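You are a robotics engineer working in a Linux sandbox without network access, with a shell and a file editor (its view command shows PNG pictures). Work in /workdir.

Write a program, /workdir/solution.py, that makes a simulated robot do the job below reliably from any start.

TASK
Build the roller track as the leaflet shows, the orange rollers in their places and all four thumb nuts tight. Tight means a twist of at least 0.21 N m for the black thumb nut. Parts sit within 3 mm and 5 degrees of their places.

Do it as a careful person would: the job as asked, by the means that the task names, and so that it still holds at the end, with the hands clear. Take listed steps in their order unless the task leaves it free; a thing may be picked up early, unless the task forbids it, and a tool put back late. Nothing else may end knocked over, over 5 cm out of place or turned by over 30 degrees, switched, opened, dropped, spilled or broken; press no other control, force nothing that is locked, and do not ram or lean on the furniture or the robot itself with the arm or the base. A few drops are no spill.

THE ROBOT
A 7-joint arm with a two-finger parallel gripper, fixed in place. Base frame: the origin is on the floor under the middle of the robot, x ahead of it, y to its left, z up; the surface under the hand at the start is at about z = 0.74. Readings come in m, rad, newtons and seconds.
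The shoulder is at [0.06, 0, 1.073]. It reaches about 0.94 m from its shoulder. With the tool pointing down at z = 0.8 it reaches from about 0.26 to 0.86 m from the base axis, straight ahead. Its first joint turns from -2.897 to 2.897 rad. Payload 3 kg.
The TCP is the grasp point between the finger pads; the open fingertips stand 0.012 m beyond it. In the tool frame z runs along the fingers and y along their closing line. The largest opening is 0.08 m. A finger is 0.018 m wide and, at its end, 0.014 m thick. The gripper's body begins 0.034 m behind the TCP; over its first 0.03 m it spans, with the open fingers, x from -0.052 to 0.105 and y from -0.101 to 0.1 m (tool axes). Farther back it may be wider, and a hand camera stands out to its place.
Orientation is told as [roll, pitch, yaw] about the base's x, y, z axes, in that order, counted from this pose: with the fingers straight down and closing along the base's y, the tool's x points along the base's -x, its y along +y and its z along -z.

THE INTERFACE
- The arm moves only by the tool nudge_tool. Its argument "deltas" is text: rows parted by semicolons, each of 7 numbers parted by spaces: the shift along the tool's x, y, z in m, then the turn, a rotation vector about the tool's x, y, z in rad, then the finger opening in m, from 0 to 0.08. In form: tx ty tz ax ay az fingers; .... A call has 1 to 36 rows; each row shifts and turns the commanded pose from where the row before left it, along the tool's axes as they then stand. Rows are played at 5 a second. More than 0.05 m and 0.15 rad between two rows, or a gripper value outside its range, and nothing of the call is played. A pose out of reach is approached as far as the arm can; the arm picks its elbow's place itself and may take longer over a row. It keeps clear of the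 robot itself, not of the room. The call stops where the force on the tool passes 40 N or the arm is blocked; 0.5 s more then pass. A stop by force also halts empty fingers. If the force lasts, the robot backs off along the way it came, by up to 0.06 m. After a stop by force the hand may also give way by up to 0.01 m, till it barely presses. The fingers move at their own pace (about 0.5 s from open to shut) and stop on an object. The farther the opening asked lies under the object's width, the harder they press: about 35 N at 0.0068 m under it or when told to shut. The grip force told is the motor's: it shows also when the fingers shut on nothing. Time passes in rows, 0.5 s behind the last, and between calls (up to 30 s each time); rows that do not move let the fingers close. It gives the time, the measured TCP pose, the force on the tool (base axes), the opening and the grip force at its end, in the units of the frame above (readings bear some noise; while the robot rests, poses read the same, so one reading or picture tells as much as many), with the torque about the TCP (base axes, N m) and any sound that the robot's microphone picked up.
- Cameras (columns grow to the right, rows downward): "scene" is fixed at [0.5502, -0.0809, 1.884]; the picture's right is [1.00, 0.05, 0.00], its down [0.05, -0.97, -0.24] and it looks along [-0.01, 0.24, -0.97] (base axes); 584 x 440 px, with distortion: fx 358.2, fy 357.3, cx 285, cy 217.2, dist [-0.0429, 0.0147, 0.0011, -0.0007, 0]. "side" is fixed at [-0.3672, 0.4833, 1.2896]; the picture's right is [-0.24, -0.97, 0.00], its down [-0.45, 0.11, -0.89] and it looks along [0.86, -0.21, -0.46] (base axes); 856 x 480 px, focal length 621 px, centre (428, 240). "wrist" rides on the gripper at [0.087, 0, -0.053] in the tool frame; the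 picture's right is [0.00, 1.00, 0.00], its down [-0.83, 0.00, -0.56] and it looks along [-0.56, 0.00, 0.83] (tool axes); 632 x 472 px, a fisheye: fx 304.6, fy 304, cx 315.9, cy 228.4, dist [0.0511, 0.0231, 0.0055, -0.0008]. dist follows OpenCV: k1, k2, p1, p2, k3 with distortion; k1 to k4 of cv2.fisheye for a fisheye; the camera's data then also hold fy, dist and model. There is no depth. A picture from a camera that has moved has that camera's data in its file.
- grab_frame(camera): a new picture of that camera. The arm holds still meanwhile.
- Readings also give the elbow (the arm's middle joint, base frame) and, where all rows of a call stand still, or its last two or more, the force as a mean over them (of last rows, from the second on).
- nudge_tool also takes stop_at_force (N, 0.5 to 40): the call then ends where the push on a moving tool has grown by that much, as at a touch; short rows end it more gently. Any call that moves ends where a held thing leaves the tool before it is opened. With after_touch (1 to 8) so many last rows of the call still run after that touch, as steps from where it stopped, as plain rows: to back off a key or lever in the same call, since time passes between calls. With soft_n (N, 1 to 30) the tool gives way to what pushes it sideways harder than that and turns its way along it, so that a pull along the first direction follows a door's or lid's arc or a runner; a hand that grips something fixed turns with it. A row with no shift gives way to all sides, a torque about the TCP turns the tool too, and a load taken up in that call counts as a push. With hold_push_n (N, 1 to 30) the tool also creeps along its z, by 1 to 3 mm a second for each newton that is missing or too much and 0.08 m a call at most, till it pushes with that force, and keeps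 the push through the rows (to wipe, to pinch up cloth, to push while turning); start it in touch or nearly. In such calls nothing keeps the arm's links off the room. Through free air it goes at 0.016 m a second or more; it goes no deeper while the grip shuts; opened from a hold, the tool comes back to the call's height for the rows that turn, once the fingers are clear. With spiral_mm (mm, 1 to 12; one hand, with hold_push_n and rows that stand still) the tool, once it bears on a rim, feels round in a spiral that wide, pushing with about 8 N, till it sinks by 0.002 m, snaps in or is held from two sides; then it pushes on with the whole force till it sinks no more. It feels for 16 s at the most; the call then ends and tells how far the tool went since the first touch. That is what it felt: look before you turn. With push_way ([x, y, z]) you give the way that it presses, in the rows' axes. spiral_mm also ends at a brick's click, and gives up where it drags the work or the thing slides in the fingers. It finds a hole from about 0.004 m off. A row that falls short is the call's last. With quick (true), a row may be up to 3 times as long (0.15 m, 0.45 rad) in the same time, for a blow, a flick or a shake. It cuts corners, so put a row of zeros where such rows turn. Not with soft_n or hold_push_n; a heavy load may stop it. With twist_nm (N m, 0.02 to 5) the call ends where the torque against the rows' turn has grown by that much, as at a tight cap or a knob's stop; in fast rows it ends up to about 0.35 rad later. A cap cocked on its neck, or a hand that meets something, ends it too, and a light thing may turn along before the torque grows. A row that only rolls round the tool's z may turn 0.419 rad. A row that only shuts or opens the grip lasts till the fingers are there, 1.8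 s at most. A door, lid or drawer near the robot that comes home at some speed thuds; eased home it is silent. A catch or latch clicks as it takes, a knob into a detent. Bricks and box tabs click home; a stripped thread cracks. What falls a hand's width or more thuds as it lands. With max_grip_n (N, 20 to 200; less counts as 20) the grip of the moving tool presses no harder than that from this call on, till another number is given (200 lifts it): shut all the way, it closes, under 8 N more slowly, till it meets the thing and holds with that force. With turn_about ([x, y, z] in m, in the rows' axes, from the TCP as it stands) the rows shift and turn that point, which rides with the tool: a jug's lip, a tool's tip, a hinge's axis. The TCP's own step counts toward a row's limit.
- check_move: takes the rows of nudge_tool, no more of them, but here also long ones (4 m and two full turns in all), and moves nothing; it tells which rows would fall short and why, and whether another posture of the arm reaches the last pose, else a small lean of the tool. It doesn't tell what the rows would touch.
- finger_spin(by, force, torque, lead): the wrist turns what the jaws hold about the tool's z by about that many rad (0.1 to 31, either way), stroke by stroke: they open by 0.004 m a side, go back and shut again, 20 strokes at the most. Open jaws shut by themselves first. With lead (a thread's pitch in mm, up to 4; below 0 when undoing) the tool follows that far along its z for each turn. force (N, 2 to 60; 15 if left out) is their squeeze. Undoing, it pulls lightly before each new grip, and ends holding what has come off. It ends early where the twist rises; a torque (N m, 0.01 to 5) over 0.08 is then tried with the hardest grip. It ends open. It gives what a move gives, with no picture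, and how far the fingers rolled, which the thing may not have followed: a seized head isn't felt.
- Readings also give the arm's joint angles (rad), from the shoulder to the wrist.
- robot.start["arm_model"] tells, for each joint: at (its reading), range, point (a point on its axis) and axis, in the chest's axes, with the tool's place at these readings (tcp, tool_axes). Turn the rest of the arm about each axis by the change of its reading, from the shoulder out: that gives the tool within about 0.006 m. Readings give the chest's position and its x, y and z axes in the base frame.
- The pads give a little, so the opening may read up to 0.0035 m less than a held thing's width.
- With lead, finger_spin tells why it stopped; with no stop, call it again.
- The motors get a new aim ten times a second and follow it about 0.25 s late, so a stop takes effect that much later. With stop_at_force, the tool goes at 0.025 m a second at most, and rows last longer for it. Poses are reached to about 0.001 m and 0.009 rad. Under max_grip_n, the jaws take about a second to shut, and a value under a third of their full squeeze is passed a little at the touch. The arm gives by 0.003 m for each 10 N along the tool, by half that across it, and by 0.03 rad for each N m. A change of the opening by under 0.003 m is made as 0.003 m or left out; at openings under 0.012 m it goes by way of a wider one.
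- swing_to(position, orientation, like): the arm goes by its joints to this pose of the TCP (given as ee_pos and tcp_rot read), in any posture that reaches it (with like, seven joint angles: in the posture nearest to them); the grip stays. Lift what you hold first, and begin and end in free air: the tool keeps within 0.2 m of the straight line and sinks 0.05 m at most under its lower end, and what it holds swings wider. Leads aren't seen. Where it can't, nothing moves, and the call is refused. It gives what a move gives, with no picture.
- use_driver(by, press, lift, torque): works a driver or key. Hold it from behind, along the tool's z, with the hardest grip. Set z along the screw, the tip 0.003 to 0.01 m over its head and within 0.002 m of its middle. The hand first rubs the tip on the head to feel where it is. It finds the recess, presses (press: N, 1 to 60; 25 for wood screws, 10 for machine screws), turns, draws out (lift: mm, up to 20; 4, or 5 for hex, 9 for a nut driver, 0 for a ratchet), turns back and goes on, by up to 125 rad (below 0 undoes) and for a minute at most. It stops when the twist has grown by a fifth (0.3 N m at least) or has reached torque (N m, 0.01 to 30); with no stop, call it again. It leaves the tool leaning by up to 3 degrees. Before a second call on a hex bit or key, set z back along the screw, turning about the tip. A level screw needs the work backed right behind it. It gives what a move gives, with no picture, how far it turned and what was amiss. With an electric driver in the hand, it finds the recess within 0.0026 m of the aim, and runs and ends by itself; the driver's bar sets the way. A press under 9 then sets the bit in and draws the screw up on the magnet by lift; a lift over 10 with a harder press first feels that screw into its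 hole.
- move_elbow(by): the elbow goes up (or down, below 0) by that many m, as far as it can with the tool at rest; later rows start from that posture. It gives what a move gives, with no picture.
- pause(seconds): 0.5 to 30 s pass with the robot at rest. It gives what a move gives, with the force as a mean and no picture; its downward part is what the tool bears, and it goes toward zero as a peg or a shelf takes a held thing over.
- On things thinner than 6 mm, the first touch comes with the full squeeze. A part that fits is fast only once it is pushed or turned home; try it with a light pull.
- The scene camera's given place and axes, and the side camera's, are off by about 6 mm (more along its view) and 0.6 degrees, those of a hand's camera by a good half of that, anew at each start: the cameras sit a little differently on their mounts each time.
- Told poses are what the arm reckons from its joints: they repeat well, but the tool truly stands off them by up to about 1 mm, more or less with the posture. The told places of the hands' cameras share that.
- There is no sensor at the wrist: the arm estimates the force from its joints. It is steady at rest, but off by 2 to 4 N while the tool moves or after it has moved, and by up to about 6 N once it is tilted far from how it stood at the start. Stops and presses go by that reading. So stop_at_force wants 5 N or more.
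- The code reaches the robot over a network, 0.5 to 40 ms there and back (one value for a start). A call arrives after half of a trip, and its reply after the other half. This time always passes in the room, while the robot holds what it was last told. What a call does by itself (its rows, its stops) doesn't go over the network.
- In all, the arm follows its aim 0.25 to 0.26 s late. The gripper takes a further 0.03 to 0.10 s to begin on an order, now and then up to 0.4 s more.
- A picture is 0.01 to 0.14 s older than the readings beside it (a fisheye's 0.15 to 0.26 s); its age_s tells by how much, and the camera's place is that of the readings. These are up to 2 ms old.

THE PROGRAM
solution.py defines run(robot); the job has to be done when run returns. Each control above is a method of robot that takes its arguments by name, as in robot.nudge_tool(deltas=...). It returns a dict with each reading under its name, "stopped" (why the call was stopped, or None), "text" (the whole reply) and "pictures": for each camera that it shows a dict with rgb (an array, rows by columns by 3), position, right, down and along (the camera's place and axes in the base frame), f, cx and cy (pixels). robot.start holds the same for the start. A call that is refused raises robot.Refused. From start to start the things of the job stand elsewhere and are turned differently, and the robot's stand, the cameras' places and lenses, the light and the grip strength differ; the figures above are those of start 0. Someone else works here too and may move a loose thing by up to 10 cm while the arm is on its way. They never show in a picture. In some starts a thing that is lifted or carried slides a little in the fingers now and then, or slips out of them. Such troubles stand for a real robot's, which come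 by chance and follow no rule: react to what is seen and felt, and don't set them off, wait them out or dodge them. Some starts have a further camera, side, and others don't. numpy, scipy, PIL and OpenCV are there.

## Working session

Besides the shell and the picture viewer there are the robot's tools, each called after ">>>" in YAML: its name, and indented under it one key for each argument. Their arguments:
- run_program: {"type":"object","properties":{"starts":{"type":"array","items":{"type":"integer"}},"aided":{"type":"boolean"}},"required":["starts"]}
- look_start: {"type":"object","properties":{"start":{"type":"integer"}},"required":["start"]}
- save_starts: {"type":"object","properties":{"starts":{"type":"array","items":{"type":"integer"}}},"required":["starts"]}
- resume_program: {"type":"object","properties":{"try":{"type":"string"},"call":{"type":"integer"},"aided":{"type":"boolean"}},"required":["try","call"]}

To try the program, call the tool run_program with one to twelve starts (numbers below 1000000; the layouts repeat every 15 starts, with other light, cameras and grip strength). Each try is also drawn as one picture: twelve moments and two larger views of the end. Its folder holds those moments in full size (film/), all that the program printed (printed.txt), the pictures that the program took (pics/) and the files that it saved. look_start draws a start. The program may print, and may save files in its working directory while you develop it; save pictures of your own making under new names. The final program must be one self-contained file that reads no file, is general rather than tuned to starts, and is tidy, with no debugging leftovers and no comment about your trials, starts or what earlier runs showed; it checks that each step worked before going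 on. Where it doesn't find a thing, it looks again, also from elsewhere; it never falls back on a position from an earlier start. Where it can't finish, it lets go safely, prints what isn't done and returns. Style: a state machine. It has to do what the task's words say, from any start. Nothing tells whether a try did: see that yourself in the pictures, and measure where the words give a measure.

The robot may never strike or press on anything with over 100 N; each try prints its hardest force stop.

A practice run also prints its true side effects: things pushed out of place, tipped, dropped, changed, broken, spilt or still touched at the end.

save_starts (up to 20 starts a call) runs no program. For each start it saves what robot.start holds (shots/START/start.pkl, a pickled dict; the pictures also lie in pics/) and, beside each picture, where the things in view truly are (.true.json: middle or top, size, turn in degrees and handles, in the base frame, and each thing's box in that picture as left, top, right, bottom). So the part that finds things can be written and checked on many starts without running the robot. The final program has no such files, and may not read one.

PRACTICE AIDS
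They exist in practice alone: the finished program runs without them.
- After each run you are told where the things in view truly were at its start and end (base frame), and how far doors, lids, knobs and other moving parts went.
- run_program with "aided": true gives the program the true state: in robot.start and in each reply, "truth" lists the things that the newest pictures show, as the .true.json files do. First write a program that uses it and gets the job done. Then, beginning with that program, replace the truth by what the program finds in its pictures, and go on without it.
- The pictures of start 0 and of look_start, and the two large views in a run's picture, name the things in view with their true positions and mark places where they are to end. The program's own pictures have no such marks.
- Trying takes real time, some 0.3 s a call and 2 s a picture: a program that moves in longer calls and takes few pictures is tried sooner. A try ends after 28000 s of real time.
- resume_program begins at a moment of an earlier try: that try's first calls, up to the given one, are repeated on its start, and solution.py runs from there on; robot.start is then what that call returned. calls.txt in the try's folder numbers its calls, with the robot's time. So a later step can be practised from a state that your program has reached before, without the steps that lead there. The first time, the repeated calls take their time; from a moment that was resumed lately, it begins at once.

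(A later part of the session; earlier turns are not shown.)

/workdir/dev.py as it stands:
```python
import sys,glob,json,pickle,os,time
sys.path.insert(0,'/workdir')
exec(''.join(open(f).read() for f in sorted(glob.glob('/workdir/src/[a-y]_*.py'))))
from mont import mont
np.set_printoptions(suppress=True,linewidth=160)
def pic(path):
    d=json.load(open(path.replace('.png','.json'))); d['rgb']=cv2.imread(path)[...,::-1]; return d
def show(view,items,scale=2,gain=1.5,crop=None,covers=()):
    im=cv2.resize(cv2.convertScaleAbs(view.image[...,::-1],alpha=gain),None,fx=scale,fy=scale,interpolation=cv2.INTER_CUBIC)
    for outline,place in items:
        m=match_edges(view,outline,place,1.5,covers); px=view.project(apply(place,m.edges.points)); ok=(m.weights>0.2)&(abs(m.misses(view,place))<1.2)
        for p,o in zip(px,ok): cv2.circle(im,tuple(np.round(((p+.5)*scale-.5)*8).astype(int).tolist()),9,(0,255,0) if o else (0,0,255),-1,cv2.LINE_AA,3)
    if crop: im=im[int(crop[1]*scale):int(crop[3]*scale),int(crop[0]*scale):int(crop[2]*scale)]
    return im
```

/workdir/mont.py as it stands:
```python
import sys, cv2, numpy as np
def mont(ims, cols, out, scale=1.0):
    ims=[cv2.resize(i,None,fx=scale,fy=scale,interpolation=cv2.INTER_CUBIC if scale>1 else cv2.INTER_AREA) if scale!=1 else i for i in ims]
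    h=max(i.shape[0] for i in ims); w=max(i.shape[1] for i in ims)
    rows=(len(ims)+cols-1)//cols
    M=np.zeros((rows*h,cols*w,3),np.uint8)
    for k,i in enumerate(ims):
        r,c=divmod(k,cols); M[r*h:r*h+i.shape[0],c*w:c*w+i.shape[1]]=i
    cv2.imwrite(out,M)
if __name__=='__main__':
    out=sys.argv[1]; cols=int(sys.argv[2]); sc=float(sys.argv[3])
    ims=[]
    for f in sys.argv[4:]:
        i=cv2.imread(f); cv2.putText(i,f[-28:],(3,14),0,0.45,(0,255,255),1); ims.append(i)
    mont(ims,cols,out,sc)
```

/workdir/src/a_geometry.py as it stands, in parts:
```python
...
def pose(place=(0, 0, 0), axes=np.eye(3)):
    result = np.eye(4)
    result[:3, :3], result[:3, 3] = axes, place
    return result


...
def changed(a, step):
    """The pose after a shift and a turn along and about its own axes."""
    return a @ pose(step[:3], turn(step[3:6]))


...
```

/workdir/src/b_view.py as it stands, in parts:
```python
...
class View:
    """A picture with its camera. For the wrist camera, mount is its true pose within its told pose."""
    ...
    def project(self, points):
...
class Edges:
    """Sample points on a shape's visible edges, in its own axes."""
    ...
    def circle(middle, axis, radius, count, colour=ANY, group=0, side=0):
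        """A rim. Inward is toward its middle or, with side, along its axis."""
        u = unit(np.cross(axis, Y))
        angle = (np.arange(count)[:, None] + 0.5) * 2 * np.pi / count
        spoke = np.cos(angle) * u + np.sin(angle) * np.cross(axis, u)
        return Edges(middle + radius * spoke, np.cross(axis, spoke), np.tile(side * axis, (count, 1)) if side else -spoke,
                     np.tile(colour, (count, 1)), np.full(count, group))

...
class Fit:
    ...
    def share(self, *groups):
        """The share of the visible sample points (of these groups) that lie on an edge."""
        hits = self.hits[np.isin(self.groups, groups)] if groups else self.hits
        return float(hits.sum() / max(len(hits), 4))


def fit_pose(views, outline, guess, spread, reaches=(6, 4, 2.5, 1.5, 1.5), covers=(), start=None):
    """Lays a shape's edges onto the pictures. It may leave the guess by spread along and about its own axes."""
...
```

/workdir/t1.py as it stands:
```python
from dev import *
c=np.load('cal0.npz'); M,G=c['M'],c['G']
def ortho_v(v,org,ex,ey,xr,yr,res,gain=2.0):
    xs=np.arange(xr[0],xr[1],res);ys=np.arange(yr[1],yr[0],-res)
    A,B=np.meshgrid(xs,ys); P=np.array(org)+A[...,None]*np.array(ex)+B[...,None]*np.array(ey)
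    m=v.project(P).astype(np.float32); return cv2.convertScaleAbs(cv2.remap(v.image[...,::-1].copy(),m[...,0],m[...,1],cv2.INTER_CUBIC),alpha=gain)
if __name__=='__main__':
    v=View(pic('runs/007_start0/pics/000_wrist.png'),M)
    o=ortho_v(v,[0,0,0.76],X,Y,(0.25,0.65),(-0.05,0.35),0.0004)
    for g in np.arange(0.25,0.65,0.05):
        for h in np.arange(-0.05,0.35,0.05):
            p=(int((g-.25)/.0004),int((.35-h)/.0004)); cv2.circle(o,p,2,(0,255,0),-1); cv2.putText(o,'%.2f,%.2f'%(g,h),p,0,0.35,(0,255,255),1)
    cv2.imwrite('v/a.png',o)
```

```bash
cd /workdir; cat > pr.sh <<'EOF'
#!/bin/bash
grep -v 'grab\|| mean force: [^|]*$' $1/printed.txt | sed 's/nudge_tool//; s/stop_at_force/saf/; s/stopped in row \([0-9]*\): the force on the tool changed.*/touch row \1/' | cut -c1-${2:-260}
EOF
chmod +x pr.sh; ./pr.sh runs/009_start0 400 | grep -v 'TRUTH.*roller' | sed -n 1,95p; ls runs/009_start0/pics/*wrist.png | xargs -n1 basename | tr '\n' ' '
```

```text
FIX ROLLER
   #1  4 {} t 125.2 [0.6422, 0.2385, 0.8274] [0.0, 0.258, 0.843] F [-0.2, 0.6, 1.0] T [0.02, -0.11, 0.01] w 0.032 0.1 
   #3  1 {'saf': 8} t 127.3 [0.6422, 0.239, 0.7875] [0.0, 0.258, 0.845] F [-1.2, 2.4, 0.7] T [0.15, -0.01, 0.12] w 0.032 0.0 
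   #4  1 {} t 128.3 [0.6423, 0.2389, 0.7874] [0.0, 0.258, 0.845] F [-0.4, 0.6, 1.3] T [0.01, 0.05, 0.09] w 0.0271 35.6 
   #5  2 {'hold_push_n': 8, 'spiral_mm': 5, 'push_way': [-0.2588190451025208, -1.3747934475679349e-17, 0.9659258262890684]} t 131.6 [0.6426, 0.2404, 0.7816] [-0.002, 0.211, 0.839] F [-0.3, 0.3, 2.0] T [0.24, -0.17, 0.12] w 0.0271 34.7 STOP
      | mean force: [-1.99, -0.04, 7.04] | the tool went since the first touch: [0.0003, 0.0013, -0.0058] | stopped in row 2: it sank and bears again, or is held from two sides; the commanded pose is now the measured one
   #6  2 {} t 132.7 [0.6426, 0.2403, 0.7815] [-0.002, 0.211, 0.839] F [-0.5, -0.8, 0.8] T [0.13, -0.06, 0.08] w 0.032 0.1 
   #7  5 {} t 134.3 [0.643, 0.2401, 0.8413] [-0.002, 0.211, 0.839] F [-0.7, -0.6, -0.4] T [0.11, -0.05, -0.01] w 0.032 0.1 
END STOP
   #9  16 {} t 138.0 [0.8208, -0.0914, 0.8507] [0.002, 0.0, 0.49] F [-1.8, -0.6, -0.9] T [0.12, -0.14, -0.02] w 0.0241 0.0 
   #11  1 {} t 138.7 [0.8211, -0.0917, 0.8307] [0.002, 0.0, 0.49] F [-1.4, -0.7, -0.5] T [0.24, -0.2, 0.02] w 0.0241 0.0 
   #12  1 {'saf': 8} t 140.1 [0.821, -0.0916, 0.8107] [0.002, 0.0, 0.49] F [-1.1, -0.5, -0.2] T [0.01, -0.11, 0.09] w 0.0241 0.1 
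   #13  1 {} t 141.0 [0.821, -0.0916, 0.8107] [0.002, 0.0, 0.49] F [-0.9, -0.4, -0.4] T [-0.01, -0.1, 0.08] w 0.0079 34.9 
   #14  2 {} t 141.9 [0.8204, -0.0916, 0.8394] [0.003, 0.004, 0.491] F [-1.1, -0.9, -2.7] T [0.15, -0.04, 0.17] w 0.0079 35.1 
   #15  14 {} t 145.2 [0.6827, 0.1769, 0.8608] [0.005, 0.002, 0.847] F [-0.8, -0.2, -0.3] T [0.0, -0.1, -0.03] w 0.0079 35.0 
   #17  12 {'saf': 8} t 148.2 [0.6819, 0.1779, 0.8245] [0.005, 0.0, 0.847] F [-3.9, 1.6, 1.7] T [0.14, 0.1, 0.12] w 0.0079 35.4 
   short by -6.700000000000039
   #18  2 {'hold_push_n': 10, 'spiral_mm': 3, 'push_way': [-1.7021261874853566e-19, 3.335742525219691e-19, 1.0000000000000002]} t 153.2 [0.6794, 0.177, 0.8218] [-0.009, -0.01, 0.838] F [0.2, 0.8, 0.8] T [0.07, 0.05, 0.24] w 0.0079 35.2 STOP
      | mean force: [-2.52, 0.87, 7.3] | the tool went since the first touch: [-0.0023, -0.0007, 0.0] | stopped in row 2: it sank and bears again, or is held from two sides; the commanded pose is now the measured one
   #19  2 {} t 154.5 [0.6794, 0.177, 0.8218] [-0.009, -0.011, 0.829] F [-0.8, -0.4, 1.1] T [0.19, -0.03, 0.02] w 0.0238 0.0 
   #20  5 {} t 156.0 [0.6791, 0.1768, 0.8821] [-0.009, -0.011, 0.829] F [-0.8, 0.0, -1.3] T [0.1, -0.14, -0.03] w 0.0238 0.1 
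      TRUTH red end stop [0.704 0.203 0.794] in frame [ 0.149  -0.0013  0.0088] 48.0 0 [0.757, 0.832]
KEEPERS
   #22  10 {} t 158.6 [0.7373, 0.0938, 0.8034] [0.002, 0.174, 0.483] F [0.8, -1.0, -0.3] T [0.09, -0.03, -0.02] w 0.0337 0.0 
   #24  1 {} t 159.3 [0.738, 0.0941, 0.7839] [0.004, 0.174, 0.483] F [-1.4, 0.1, 0.9] T [-0.09, -0.12, -0.03] w 0.0337 0.0 
   #25  1 {'saf': 8} t 160.6 [0.7373, 0.094, 0.7628] [0.002, 0.174, 0.481] F [-0.5, -0.8, 0.8] T [0.12, -0.02, 0.11] w 0.0337 0.1 
   #26  1 {} t 161.5 [0.7374, 0.0939, 0.7628] [0.002, 0.174, 0.481] F [-1.0, -0.9, 1.9] T [0.09, 0.05, 0.08] w 0.0215 35.0 
   #27  2 {} t 162.4 [0.7372, 0.0938, 0.7933] [0.002, 0.176, 0.483] F [0.9, -0.2, -1.5] T [0.05, 0.11, 0.12] w 0.0215 35.4 
   #28  17 {} t 166.4 [0.6398, 0.4002, 0.8591] [0.002, 0.178, -0.731] F [0.6, 0.6, -2.1] T [-0.05, 0.21, -0.07] w 0.0215 34.6 
   #29  4 {} t 167.7 [0.6392, 0.4002, 0.8584] [0.002, 0.178, -0.73] F [0.6, 0.5, -2.0] T [0.01, 0.15, -0.07] w 0.0215 35.1 
   #31  24 {'saf': 8} t 169.6 [0.6392, 0.4005, 0.8479] [0.005, 0.176, -0.73] F [0.3, 0.9, 0.0] T [0.02, 0.21, 0.07] w 0.0215 34.8 STOP
      | touch row 7
   short by 53.69999999999997
   #32  2 {} t 170.7 [0.6391, 0.4005, 0.8479] [0.005, 0.176, -0.73] F [0.1, 0.9, -0.6] T [-0.07, 0.1, 0.07] w 0.0284 0.1 
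   #33  5 {} t 172.2 [0.639, 0.4001, 0.9073] [0.005, 0.176, -0.73] F [-0.5, 1.1, -0.8] T [0.0, 0.0, -0.11] w 0.0284 0.3 
   #35  16 {} t 176.0 [0.761, 0.0496, 0.8023] [0.004, 0.176, 0.487] F [-0.6, -0.7, 0.9] T [0.04, 0.02, 0.04] w 0.0347 0.0 
   #36  4 {} t 177.3 [0.761, 0.0496, 0.8024] [0.004, 0.176, 0.487] F [-0.6, -0.6, 0.9] T [0.03, 0.02, 0.04] w 0.0347 0.2 
   #37  4 {} t 178.6 [0.7619, 0.0496, 0.8022] [0.004, 0.176, 0.487] F [-0.3, -0.5, 0.5] T [0.09, 0.07, -0.04] w 0.0347 0.1 
   #39  1 {} t 179.3 [0.7623, 0.0497, 0.7833] [0.004, 0.174, 0.487] F [0.4, -0.4, 0.6] T [0.08, 0.01, 0.09] w 0.0347 0.1 
   #40  1 {'saf': 8} t 180.7 [0.7618, 0.0494, 0.7626] [0.004, 0.176, 0.487] F [-0.8, -0.1, 1.2] T [0.11, -0.19, 0.16] w 0.0347 0.0 
   #41  1 {} t 181.6 [0.7617, 0.0495, 0.7627] [0.004, 0.176, 0.487] F [-0.9, -0.3, 1.4] T [0.2, -0.19, 0.11] w 0.0215 35.5 
   #42  2 {} t 182.5 [0.762, 0.0497, 0.7923] [0.002, 0.174, 0.487] F [-1.3, -1.2, -1.2] T [0.16, 0.02, -0.06] w 0.0215 34.9 
   #43  17 {} t 186.4 [0.5025, 0.2467, 0.8579] [0.002, 0.175, -0.724] F [-0.3, -1.0, -0.3] T [0.31, -0.1, 0.0] w 0.0215 35.1 
   #45  24 {'saf': 8} t 191.5 [0.5018, 0.2473, 0.7984] [0.002, 0.175, -0.733] F [0.9, 0.0, 1.7] T [-0.01, 0.1, 0.01] w 0.0215 35.0 STOP
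      | touch row 23
   short by 4.1999999999999815
   #46  2 {} t 192.6 [0.5018, 0.2473, 0.7984] [0.002, 0.175, -0.733] F [0.8, 0.1, 1.1] T [-0.04, 0.04, 0.1] w 0.0284 0.1 
   #47  5 {} t 194.2 [0.5018, 0.2469, 0.8585] [0.002, 0.175, -0.733] F [-0.6, -0.8, -0.1] T [0.02, -0.04, -0.07] w 0.0284 0.0 
      TRUTH axle keeper [0.655 0.386 0.788] in frame [-0.0092  0.103   0.0028] -42.0 0 [0.785, 0.791]
      TRUTH axle keeper [0.518 0.232 0.788] in frame [-0.0094 -0.1031  0.0028] -42.0 0 [0.785, 0.791]
SPACERS
   #49  18 {} t 198.3 [0.4828, 0.0676, 0.7973] [0.002, -0.005, 0.794] F [-0.5, -0.5, 0.2] T [-0.02, -0.02, 0.05] w 0.0347 0.0 
   #51  1 {} t 199.0 [0.4828, 0.0675, 0.7775] [0.002, -0.003, 0.792] F [0.6, -1.0, 0.5] T [0.13, 0.13, 0.02] w 0.0347 0.2 
   #52  1 {'saf': 8} t 200.4 [0.4832, 0.0673, 0.7577] [0.002, -0.005, 0.792] F [0.0, -0.2, 1.1] T [0.11, 0.14, 0.02] w 0.0347 0.1 
   #53  1 {} t 201.3 [0.4832, 0.0673, 0.7576] [0.002, -0.005, 0.801] F [-0.1, -0.4, 1.1] T [0.12, 0.12, 0.06] w 0.0172 34.8 
   #54  2 {} t 202.2 [0.4827, 0.0677, 0.7873] [0.002, -0.005, 0.801] F [-1.0, -0.8, 1.0] T [0.14, -0.07, -0.05] w 0.0172 35.4 
   #55  13 {} t 205.3 [0.4365, 0.305, 0.8629] [0.0, -0.004, 0.799] F [-0.6, 0.5, 0.3] T [-0.04, -0.02, 0.05] w 0.0172 35.1 
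   #57  17 {'saf': 8} t 206.8 [0.4366, 0.3053, 0.8551] [0.0, -0.004, 0.799] F [-1.2, -0.2, 0.5] T [0.15, -0.18, 0.01] w 0.0172 35.2 STOP
      | touch row 5
   short by 41.899999999999935
   #58  2 {} t 207.9 [0.4366, 0.3053, 0.855] [0.0, -0.004, 0.799] F [-1.0, -0.2, 0.3] T [0.15, -0.18, 0.01] w 0.0281 0.1 
   #59  5 {} t 209.4 [0.4363, 0.305, 0.9151] [0.0, -0.004, 0.799] F [-1.1, -0.3, -0.3] T [0.05, 0.01, 0.13] w 0.0281 0.1 
   #61  12 {} t 212.4 [0.5498, 0.1356, 0.7976] [-0.002, -0.004, 0.799] F [-0.8, -0.7, -0.4] T [0.25, -0.09, -0.04] w 0.034 0.1 
   #63  1 {} t 213.1 [0.5499, 0.136, 0.7777] [-0.002, -0.004, 0.799] F [0.1, -0.9, -0.3] T [0.14, 0.05, 0.14] w 0.034 0.0 
   #64  1 {'saf': 8} t 214.4 [0.5502, 0.1361, 0.7584] [-0.002, -0.005, 0.799] F [-0.2, -0.6, 0.2] T [0.1, -0.05, 0.02] w 0.034 0.2 
   #65  1 {} t 215.3 [0.55, 0.1359, 0.7579] [-0.002, -0.005, 0.799] F [-0.2, -1.0, 0.3] T [0.15, -0.07, 0.0] w 0.0172 35.0 
   #66  2 {} t 216.3 [0.5498, 0.136, 0.7885] [-0.002, -0.004, 0.801] F [-0.6, -0.9, -0.7] T [0.16, -0.1, -0.1] w 0.0172 35.5 
   #67  9 {} t 218.6 [0.6005, 0.1582, 0.8636] [-0.002, -0.005, 0.799] F [-1.3, 0.1, 0.7] T [0.04, -0.02, 0.06] w 0.0172 34.7 
   #69  17 {'saf': 8} t 222.6 [0.6005, 0.1588, 0.8139] [-0.002, -0.005, 0.799] F [-0.5, 0.1, 0.0] T [0.13, -0.06, 0.11] w 0.0172 34.9 
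   short by 0.6999999999999229
   #70  2 {} t 223.7 [0.6005, 0.1588, 0.8139] [-0.002, -0.005, 0.799] F [-0.5, 0.0, 0.2] T [0.14, -0.05, 0.11] w 0.0281 0.0 
   #71  5 {} t 225.2 [0.6009, 0.1589, 0.8739] [-0.002, -0.005, 0.799] F [-0.4, -0.3, 0.0] T [0.02, -0.09, -0.07] w 0.0281 0.0 
   #73  13 {} t 228.3 [0.3703, 0.1831, 0.7987] [0.002, -0.002, 0.799] F [-0.9, 0.5, 0.7] T [0.05, -0.01, 0.03] w 0.0343 0.0 
   #75  1 {} t 229.1 [0.3705, 0.1832, 0.7788] [0.002, -0.002, 0.797] F [-1.5, 0.4, 0.3] T [0.04, -0.28, -0.01] w 0.0343 0.1 
   #76  1 {'saf': 8} t 230.4 [0.3708, 0.1831, 0.7583] [0.002, -0.002, 0.799] F [-1.6, 0.1, -1.5] T [0.12, -0.16, -0.05] w 0.0343 0.0 
   #77  1 {} t 231.3 [0.3708, 0.183, 0.7582] [0.002, -0.002, 0.799] F [-1.5, -0.1, -1.4] T [0.12, -0.15, -0.05] w 0.0168 34.3 
   #78  2 {} t 232.2 [0.3703, 0.1832, 0.7887] [0.002, -0.002, 0.799] F [-1.3, -0.4, -1.8] T [0.16, -0.1, -0.06] w 0.0168 34.8 
   #79  15 {} t 235.7 [0.5738, 0.4588, 0.8642] [0.002, -0.002, 0.797] F [-0.7, 0.0, -0.7] T [0.03, -0.07, -0.02] w 0.0168 35.1 
   #80  4 {} t 237.1 [0.5738, 0.4587, 0.8641] [0.002, -0.002, 0.797] F [-0.9, -0.1, -0.7] T [0.03, -0.09, -0.02] w 0.0168 35.1 
   #81  4 {} t 238.4 [0.573, 0.4585, 0.8635] [0.002, -0.002, 0.797] F [-0.6, -0.6, -0.2] T [0.19, -0.24, 0.02] w 0.0168 35.0 
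   #83  17 {'saf': 8} t 242.3 [0.5726, 0.4587, 0.814] [0.002, -0.002, 0.797] F [-1.4, -0.8, 0.6] T [0.14, -0.28, -0.02] w 0.0168 35.0 
   short by 0.7999999999999119
   #84  2 {} t 243.4 [0.5726, 0.4587, 0.814] [0.002, -0.002, 0.799] F [-1.3, -0.7, 0.5] T [0.13, -0.27, -0.01] w 0.0281 0.1 
   #85  5 {} t 244.9 [0.5727, 0.4588, 0.8741] [0.002, -0.002, 0.799] F [-0.8, -0.4, -1.7] T [0.15, -0.06, -0.03] w 0.0281 0.1 
      TRUTH track frame [0.593 0.303 0.789] in frame [-0.0004 -0.0003  0.0038] -42.0 0 [0.74, 0.839]
      TRUTH white spacer [0.436 0.305 0.802] in frame [-0.1192 -0.103   0.0168] -67.0 0 [0.791, 0.813]
      TRUTH white spacer [0.479 0.196 0.749] in frame [-0.0146 -0.156  -0.0362] -43.0 90 [0.738, 0.76]
      TRUTH white spacer [0.601 0.158 0.802] in frame [ 0.1018 -0.1034  0.0168] 137.0 0 [0.791, 0.813]
NUTS
   #87  14 {} t 248.3 [0.3237, 0.2222, 0.8501] [0.003, -0.002, 0.599] F [-0.4, -0.8, -0.2] T [0.22, 0.01, 0.0] w 0.0498 0.0 
   #89  11 {} t 251.1 [0.3481, 0.2389, 0.8604] [0.0, 0.606, 0.6] F [0.4, -0.6, 0.5] T [0.16, 0.04, -0.06] w 0.0498 0.1 
   #91  18 {} t 255.2 [0.3238, 0.2222, 0.8505] [0.002, -0.178, -0.799] F [-1.8, -0.3, 0.5] T [0.07, -0.22, 0.07] w 0.0498 0.1 
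   #93  18 {} t 259.4 [0.3405, 0.3086, 0.8505] [-0.004, -0.002, 0.599] F [-0.7, 0.5, 1.1] T [-0.01, -0.04, 0.02] w 0.0498 0.0 
   #95  11 {} t 262.1 [0.3654, 0.3247, 0.8605] [-0.002, 0.611, 0.597] F [-1.4, -0.5, 1.2] T [0.19, -0.06, 0.02] w 0.0498 0.0 
   #97  18 {} t 266.2 [0.3406, 0.3083, 0.8501] [0.002, -0.177, -0.804] F [-1.7, -1.0, 0.4] T [0.27, -0.12, 0.04] w 0.0498 0.0 
088_wrist.png 096_wrist.png 098_wrist.png 105_wrist.png 111_wrist.png 113_wrist.png 121_wrist.png 126_wrist.png 130_wrist.png 137_wrist.png 142_wrist.png 144_wrist.png 151_wrist.png 155_wrist.png 157_wrist.png 164_wrist.png 169_wrist.png 171_wrist.png 180_wrist.png 184_wrist.png 186_wrist.png 189_wrist.png 191_wrist.png 193_wrist.png 195_wrist.png 198_wrist.png 200_wrist.png 204_wrist.png 206_wrist.png 209_wrist.png 211_wrist.png 213_wrist.png 
```

```bash
cd /workdir && P=runs/009_start0/pics; python3 mont.py v/a.png 3 1 $P/{098,105,111,113,121,126,144,151,155,157,164,186}_wrist.png; python3 - <<'EOF'
from dev import *
from t1 import M
ims=[]
for n,c in zip((189,191,193,195,198,200,204,206,209,211,213),[(.324,.222)]*3+[(.341,.308)]*3+[(.443,.112)]*2+[(.479,.196)]*3):
    f=f'runs/009_start0/pics/{n}_wrist.png'; v=View(pic(f),M); p=v.project(np.r_[c,.752]).astype(int)
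    im=cv2.imread(f); im=cv2.copyMakeBorder(im,60,60,60,60,0)[p[1]:p[1]+120,p[0]:p[0]+120]
    ims.append(cv2.resize(cv2.convertScaleAbs(im,alpha=2.5 if n<207 else 1.2),None,fx=4,fy=4,interpolation=cv2.INTER_CUBIC))
mont(ims,4,'v/b.png')
EOF
```

```text
(no output)
```

View /workdir/v/a.png

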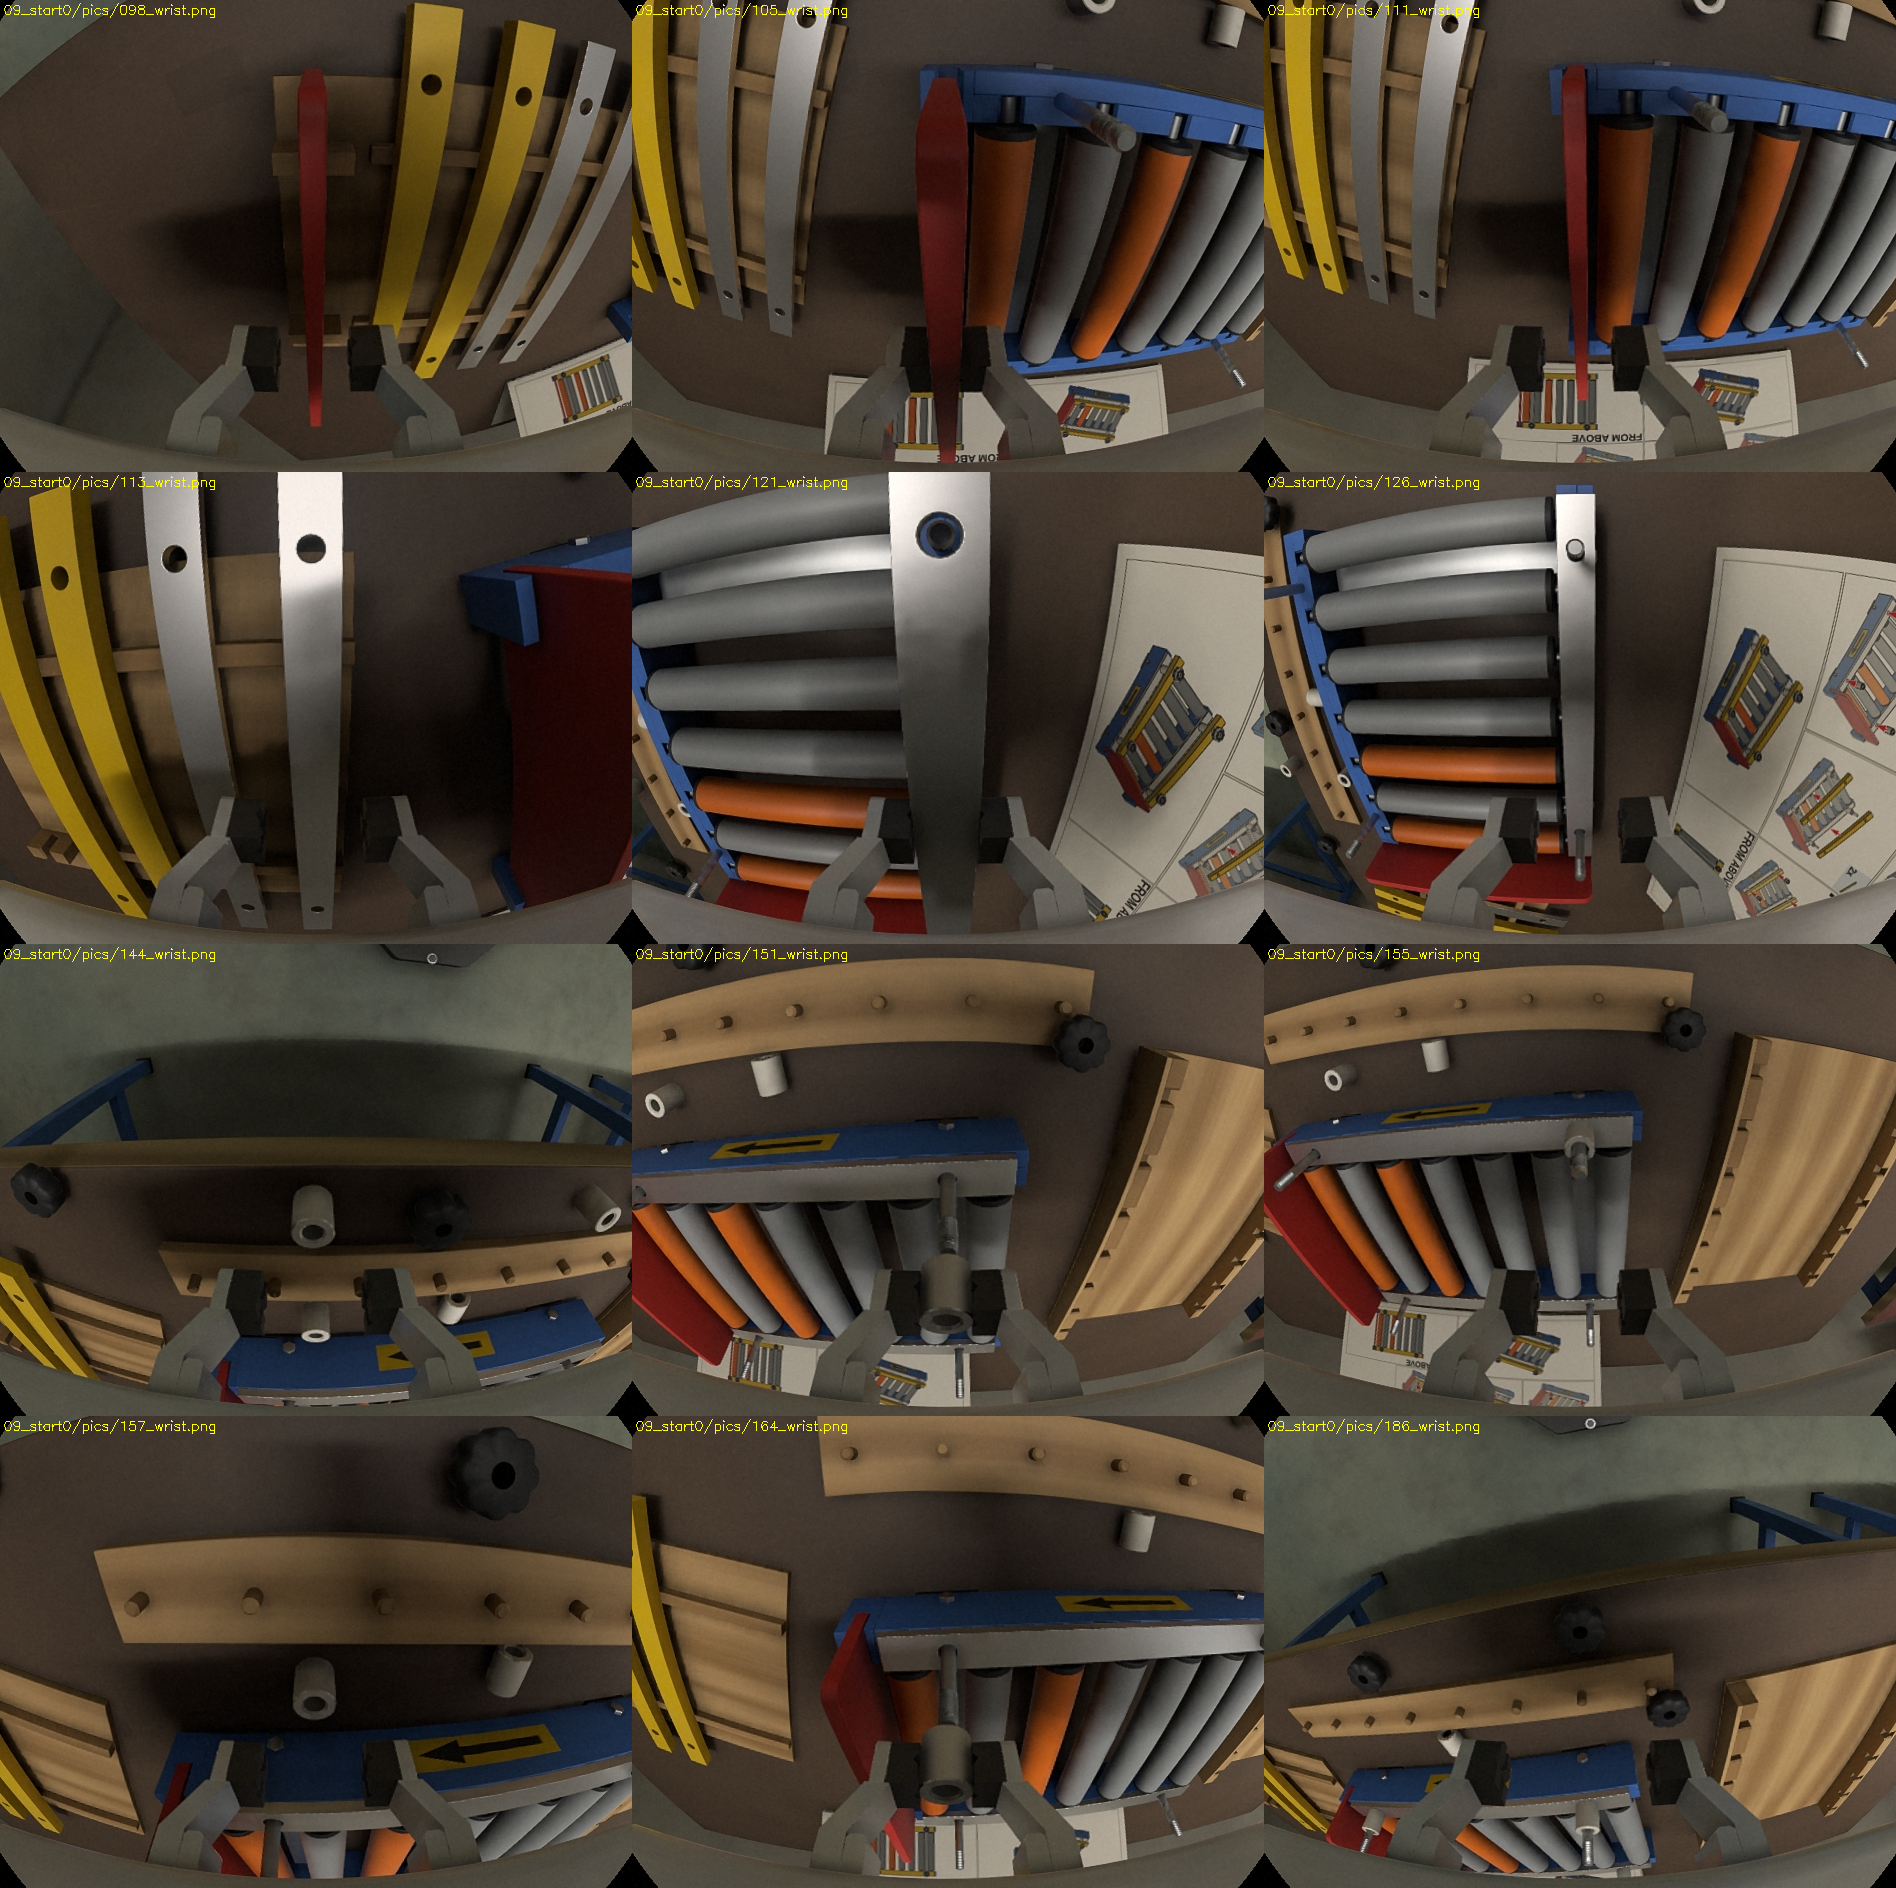

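View /workdir/v/b.png

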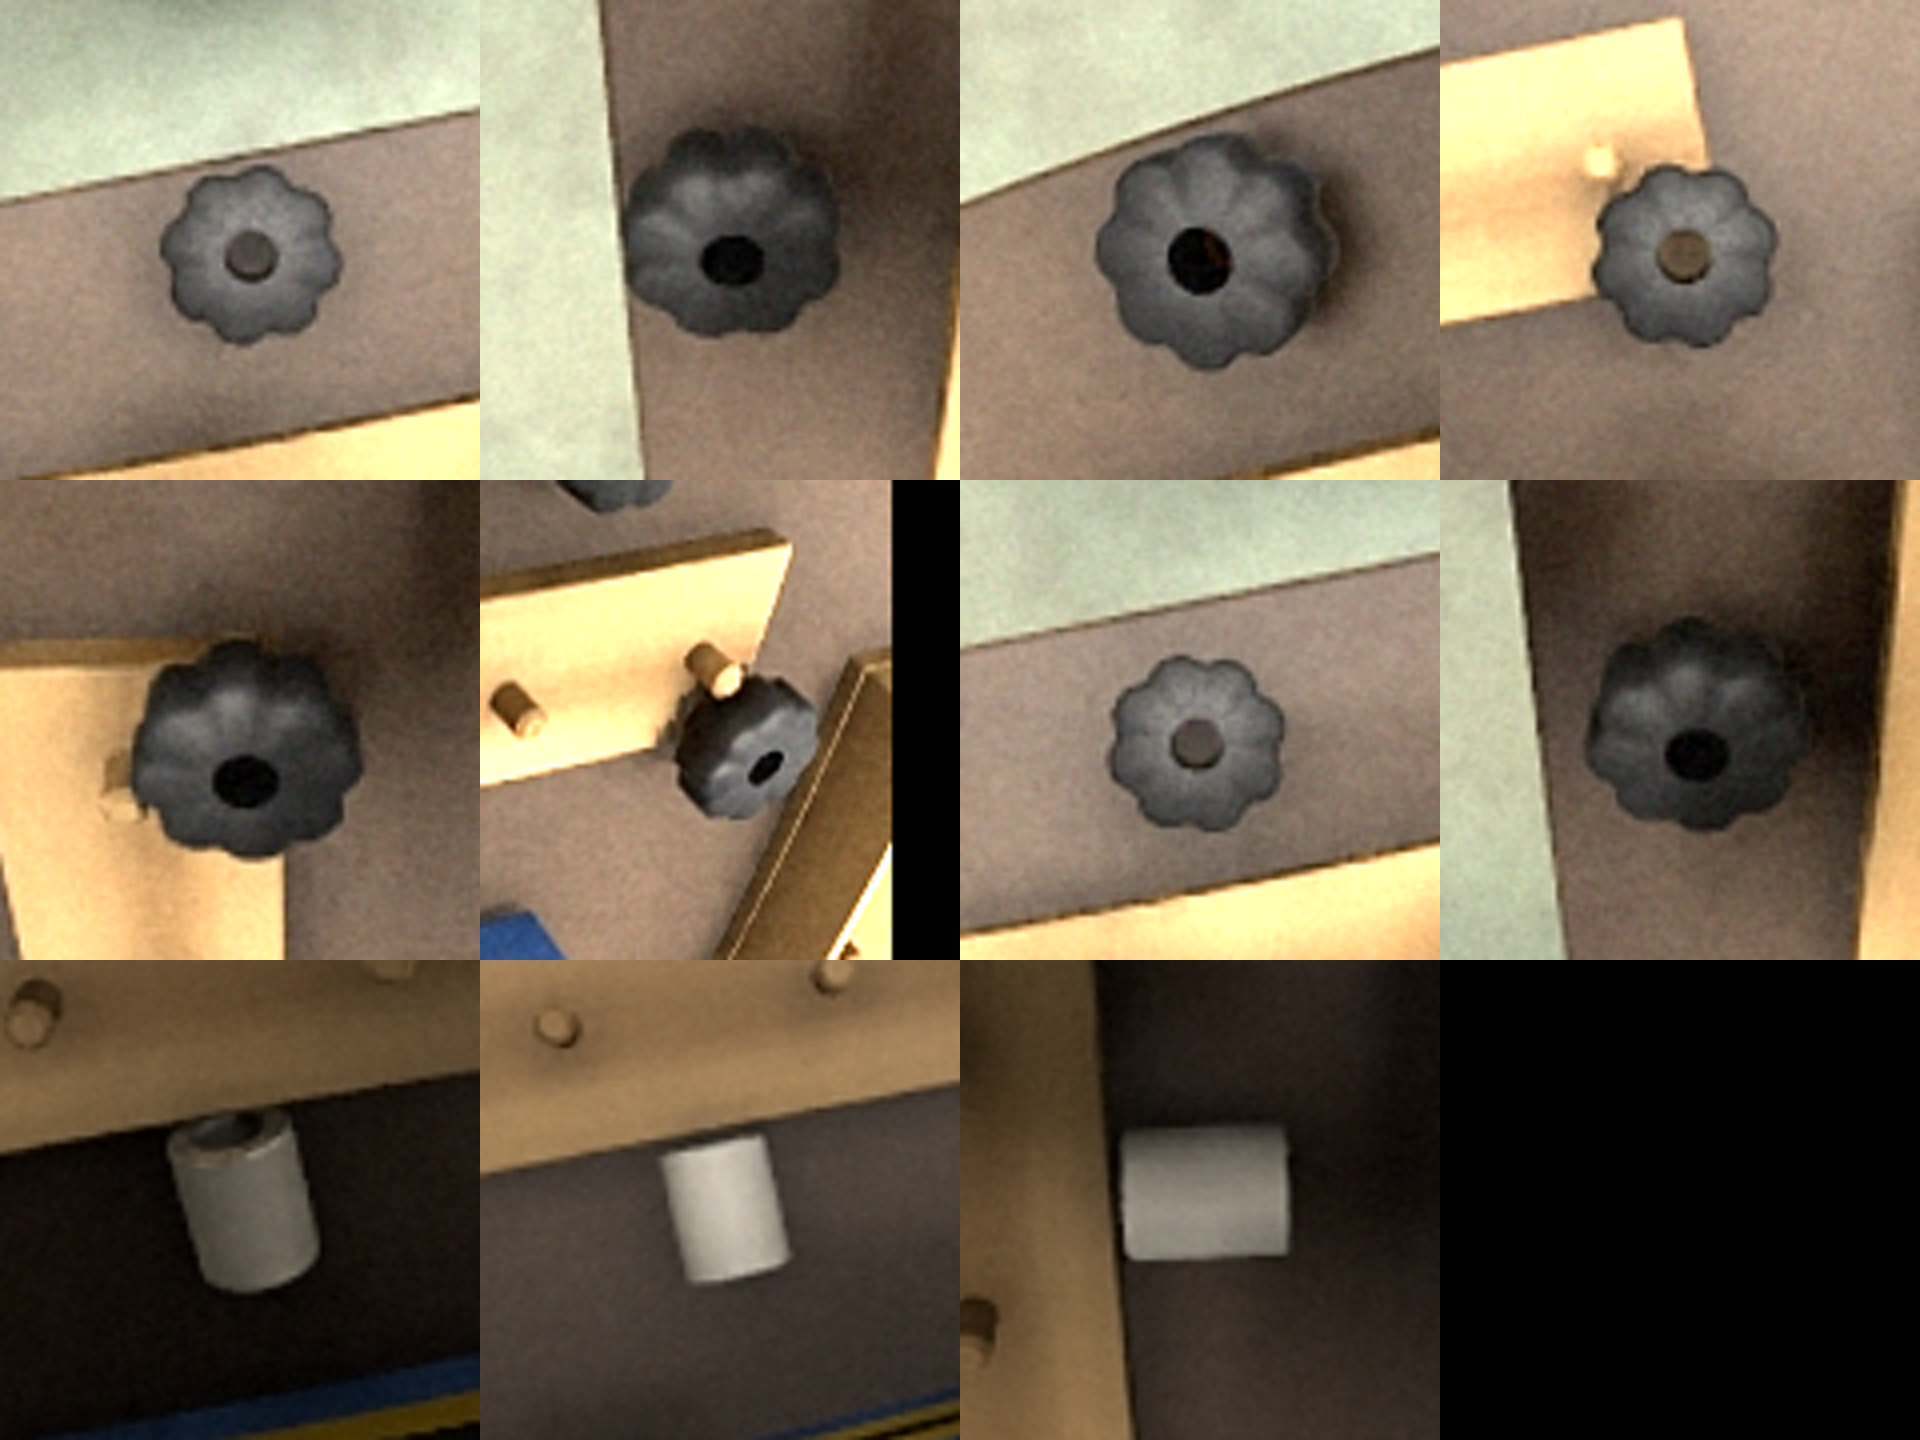

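```bash
cd /workdir && cat > t2.py <<'EOF'
from dev import *
from t1 import M
def hole(eye): return Edges.circle(np.zeros(3),Z,0.0042,24,(-1,-1,-1))
P='runs/009_start0/pics/%d_wrist.png'
for ns,c,z in (((186,189,191,193),(.324,.222),.757),((195,198,200,151,155),(.341,.308),.765),((204,206,157),(.443,.112),.757)):
    vs=[View(pic(P%n),M) for n in ns]
    best=None
    for dz in (-.004,0,.004):
        f=fit_pose(vs,hole,pose([*c,z+dz]),np.array([.005,.005,.005,0,0,0]),(8,6,4,2.5,1.5,1.5))
        print(c,f.pose[:3,3].round(4),f.share(),f.doubt[:3]*1e3)
EOF
python3 t2.py; python3 - <<'EOF'
from dev import *
from t1 import M
ims=[]
for r,n,c in [(9,144,(.443,.112)),(9,144,(.574,-.04)),(9,186,(.443,.112)),(9,186,(.341,.308)),(9,189,(.341,.308)),(9,200,(.341,.308)),(9,193,(.443,.112)),(9,193,(.341,.308))]:
    f=f'runs/009_start0/pics/{n}_wrist.png'; v=View(pic(f),M); p=v.project(np.r_[c,.752]).astype(int)
    im=cv2.imread(f); im=cv2.copyMakeBorder(im,40,40,40,40,0)[p[1]:p[1]+80,p[0]:p[0]+80]
    d=v.eye-np.r_[c,.752]; print(n,np.degrees(np.arctan2(d[2],np.hypot(*d[:2]))),np.linalg.norm(d))
    ims.append(cv2.resize(cv2.convertScaleAbs(im,alpha=3.5),None,fx=6,fy=6,interpolation=cv2.INTER_CUBIC))
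mont(ims,4,'v/b.png')
EOF
```

```text
(0.324, 0.222) [0.3244 0.2238 0.7574] 1.0 [0.13640598 0.0951648  0.24906904]
(0.324, 0.222) [0.3244 0.2238 0.7574] 1.0 [0.13643161 0.09508517 0.24894367]
(0.324, 0.222) [0.3244 0.2238 0.7574] 1.0 [0.13646576 0.09501364 0.24885004]
(0.341, 0.308) [0.3411 0.3085 0.7655] 0.9666666666666667 [0.09520449 0.09650381 0.14797443]
(0.341, 0.308) [0.3411 0.3085 0.7655] 0.9666666666666667 [0.0951838  0.09652945 0.14797128]
(0.341, 0.308) [0.3411 0.3085 0.7655] 0.9666666666666667 [0.09516464 0.09655721 0.14797223]
(0.443, 0.112) [0.4453 0.1127 0.7578] 0.9722222222222222 [0.09167258 0.08722978 0.15345035]
(0.443, 0.112) [0.4453 0.1127 0.7578] 0.9722222222222222 [0.09169378 0.08722059 0.1534498 ]
(0.443, 0.112) [0.4453 0.1127 0.7578] 0.9722222222222222 [0.0917193  0.08721612 0.15346281]
144 41.38227754413388 0.14798543892051955
144 31.308453372191817 0.18826343720364402
186 36.6400855058559 0.25292303506770036
186 42.62987348183641 0.22287024271395214
189 64.36869495915484 0.22502720649102004
200 31.39661437947779 0.2903210752608537
193 33.307807096033976 0.2755806839588137
193 59.25109662884128 0.17608635691172791
```

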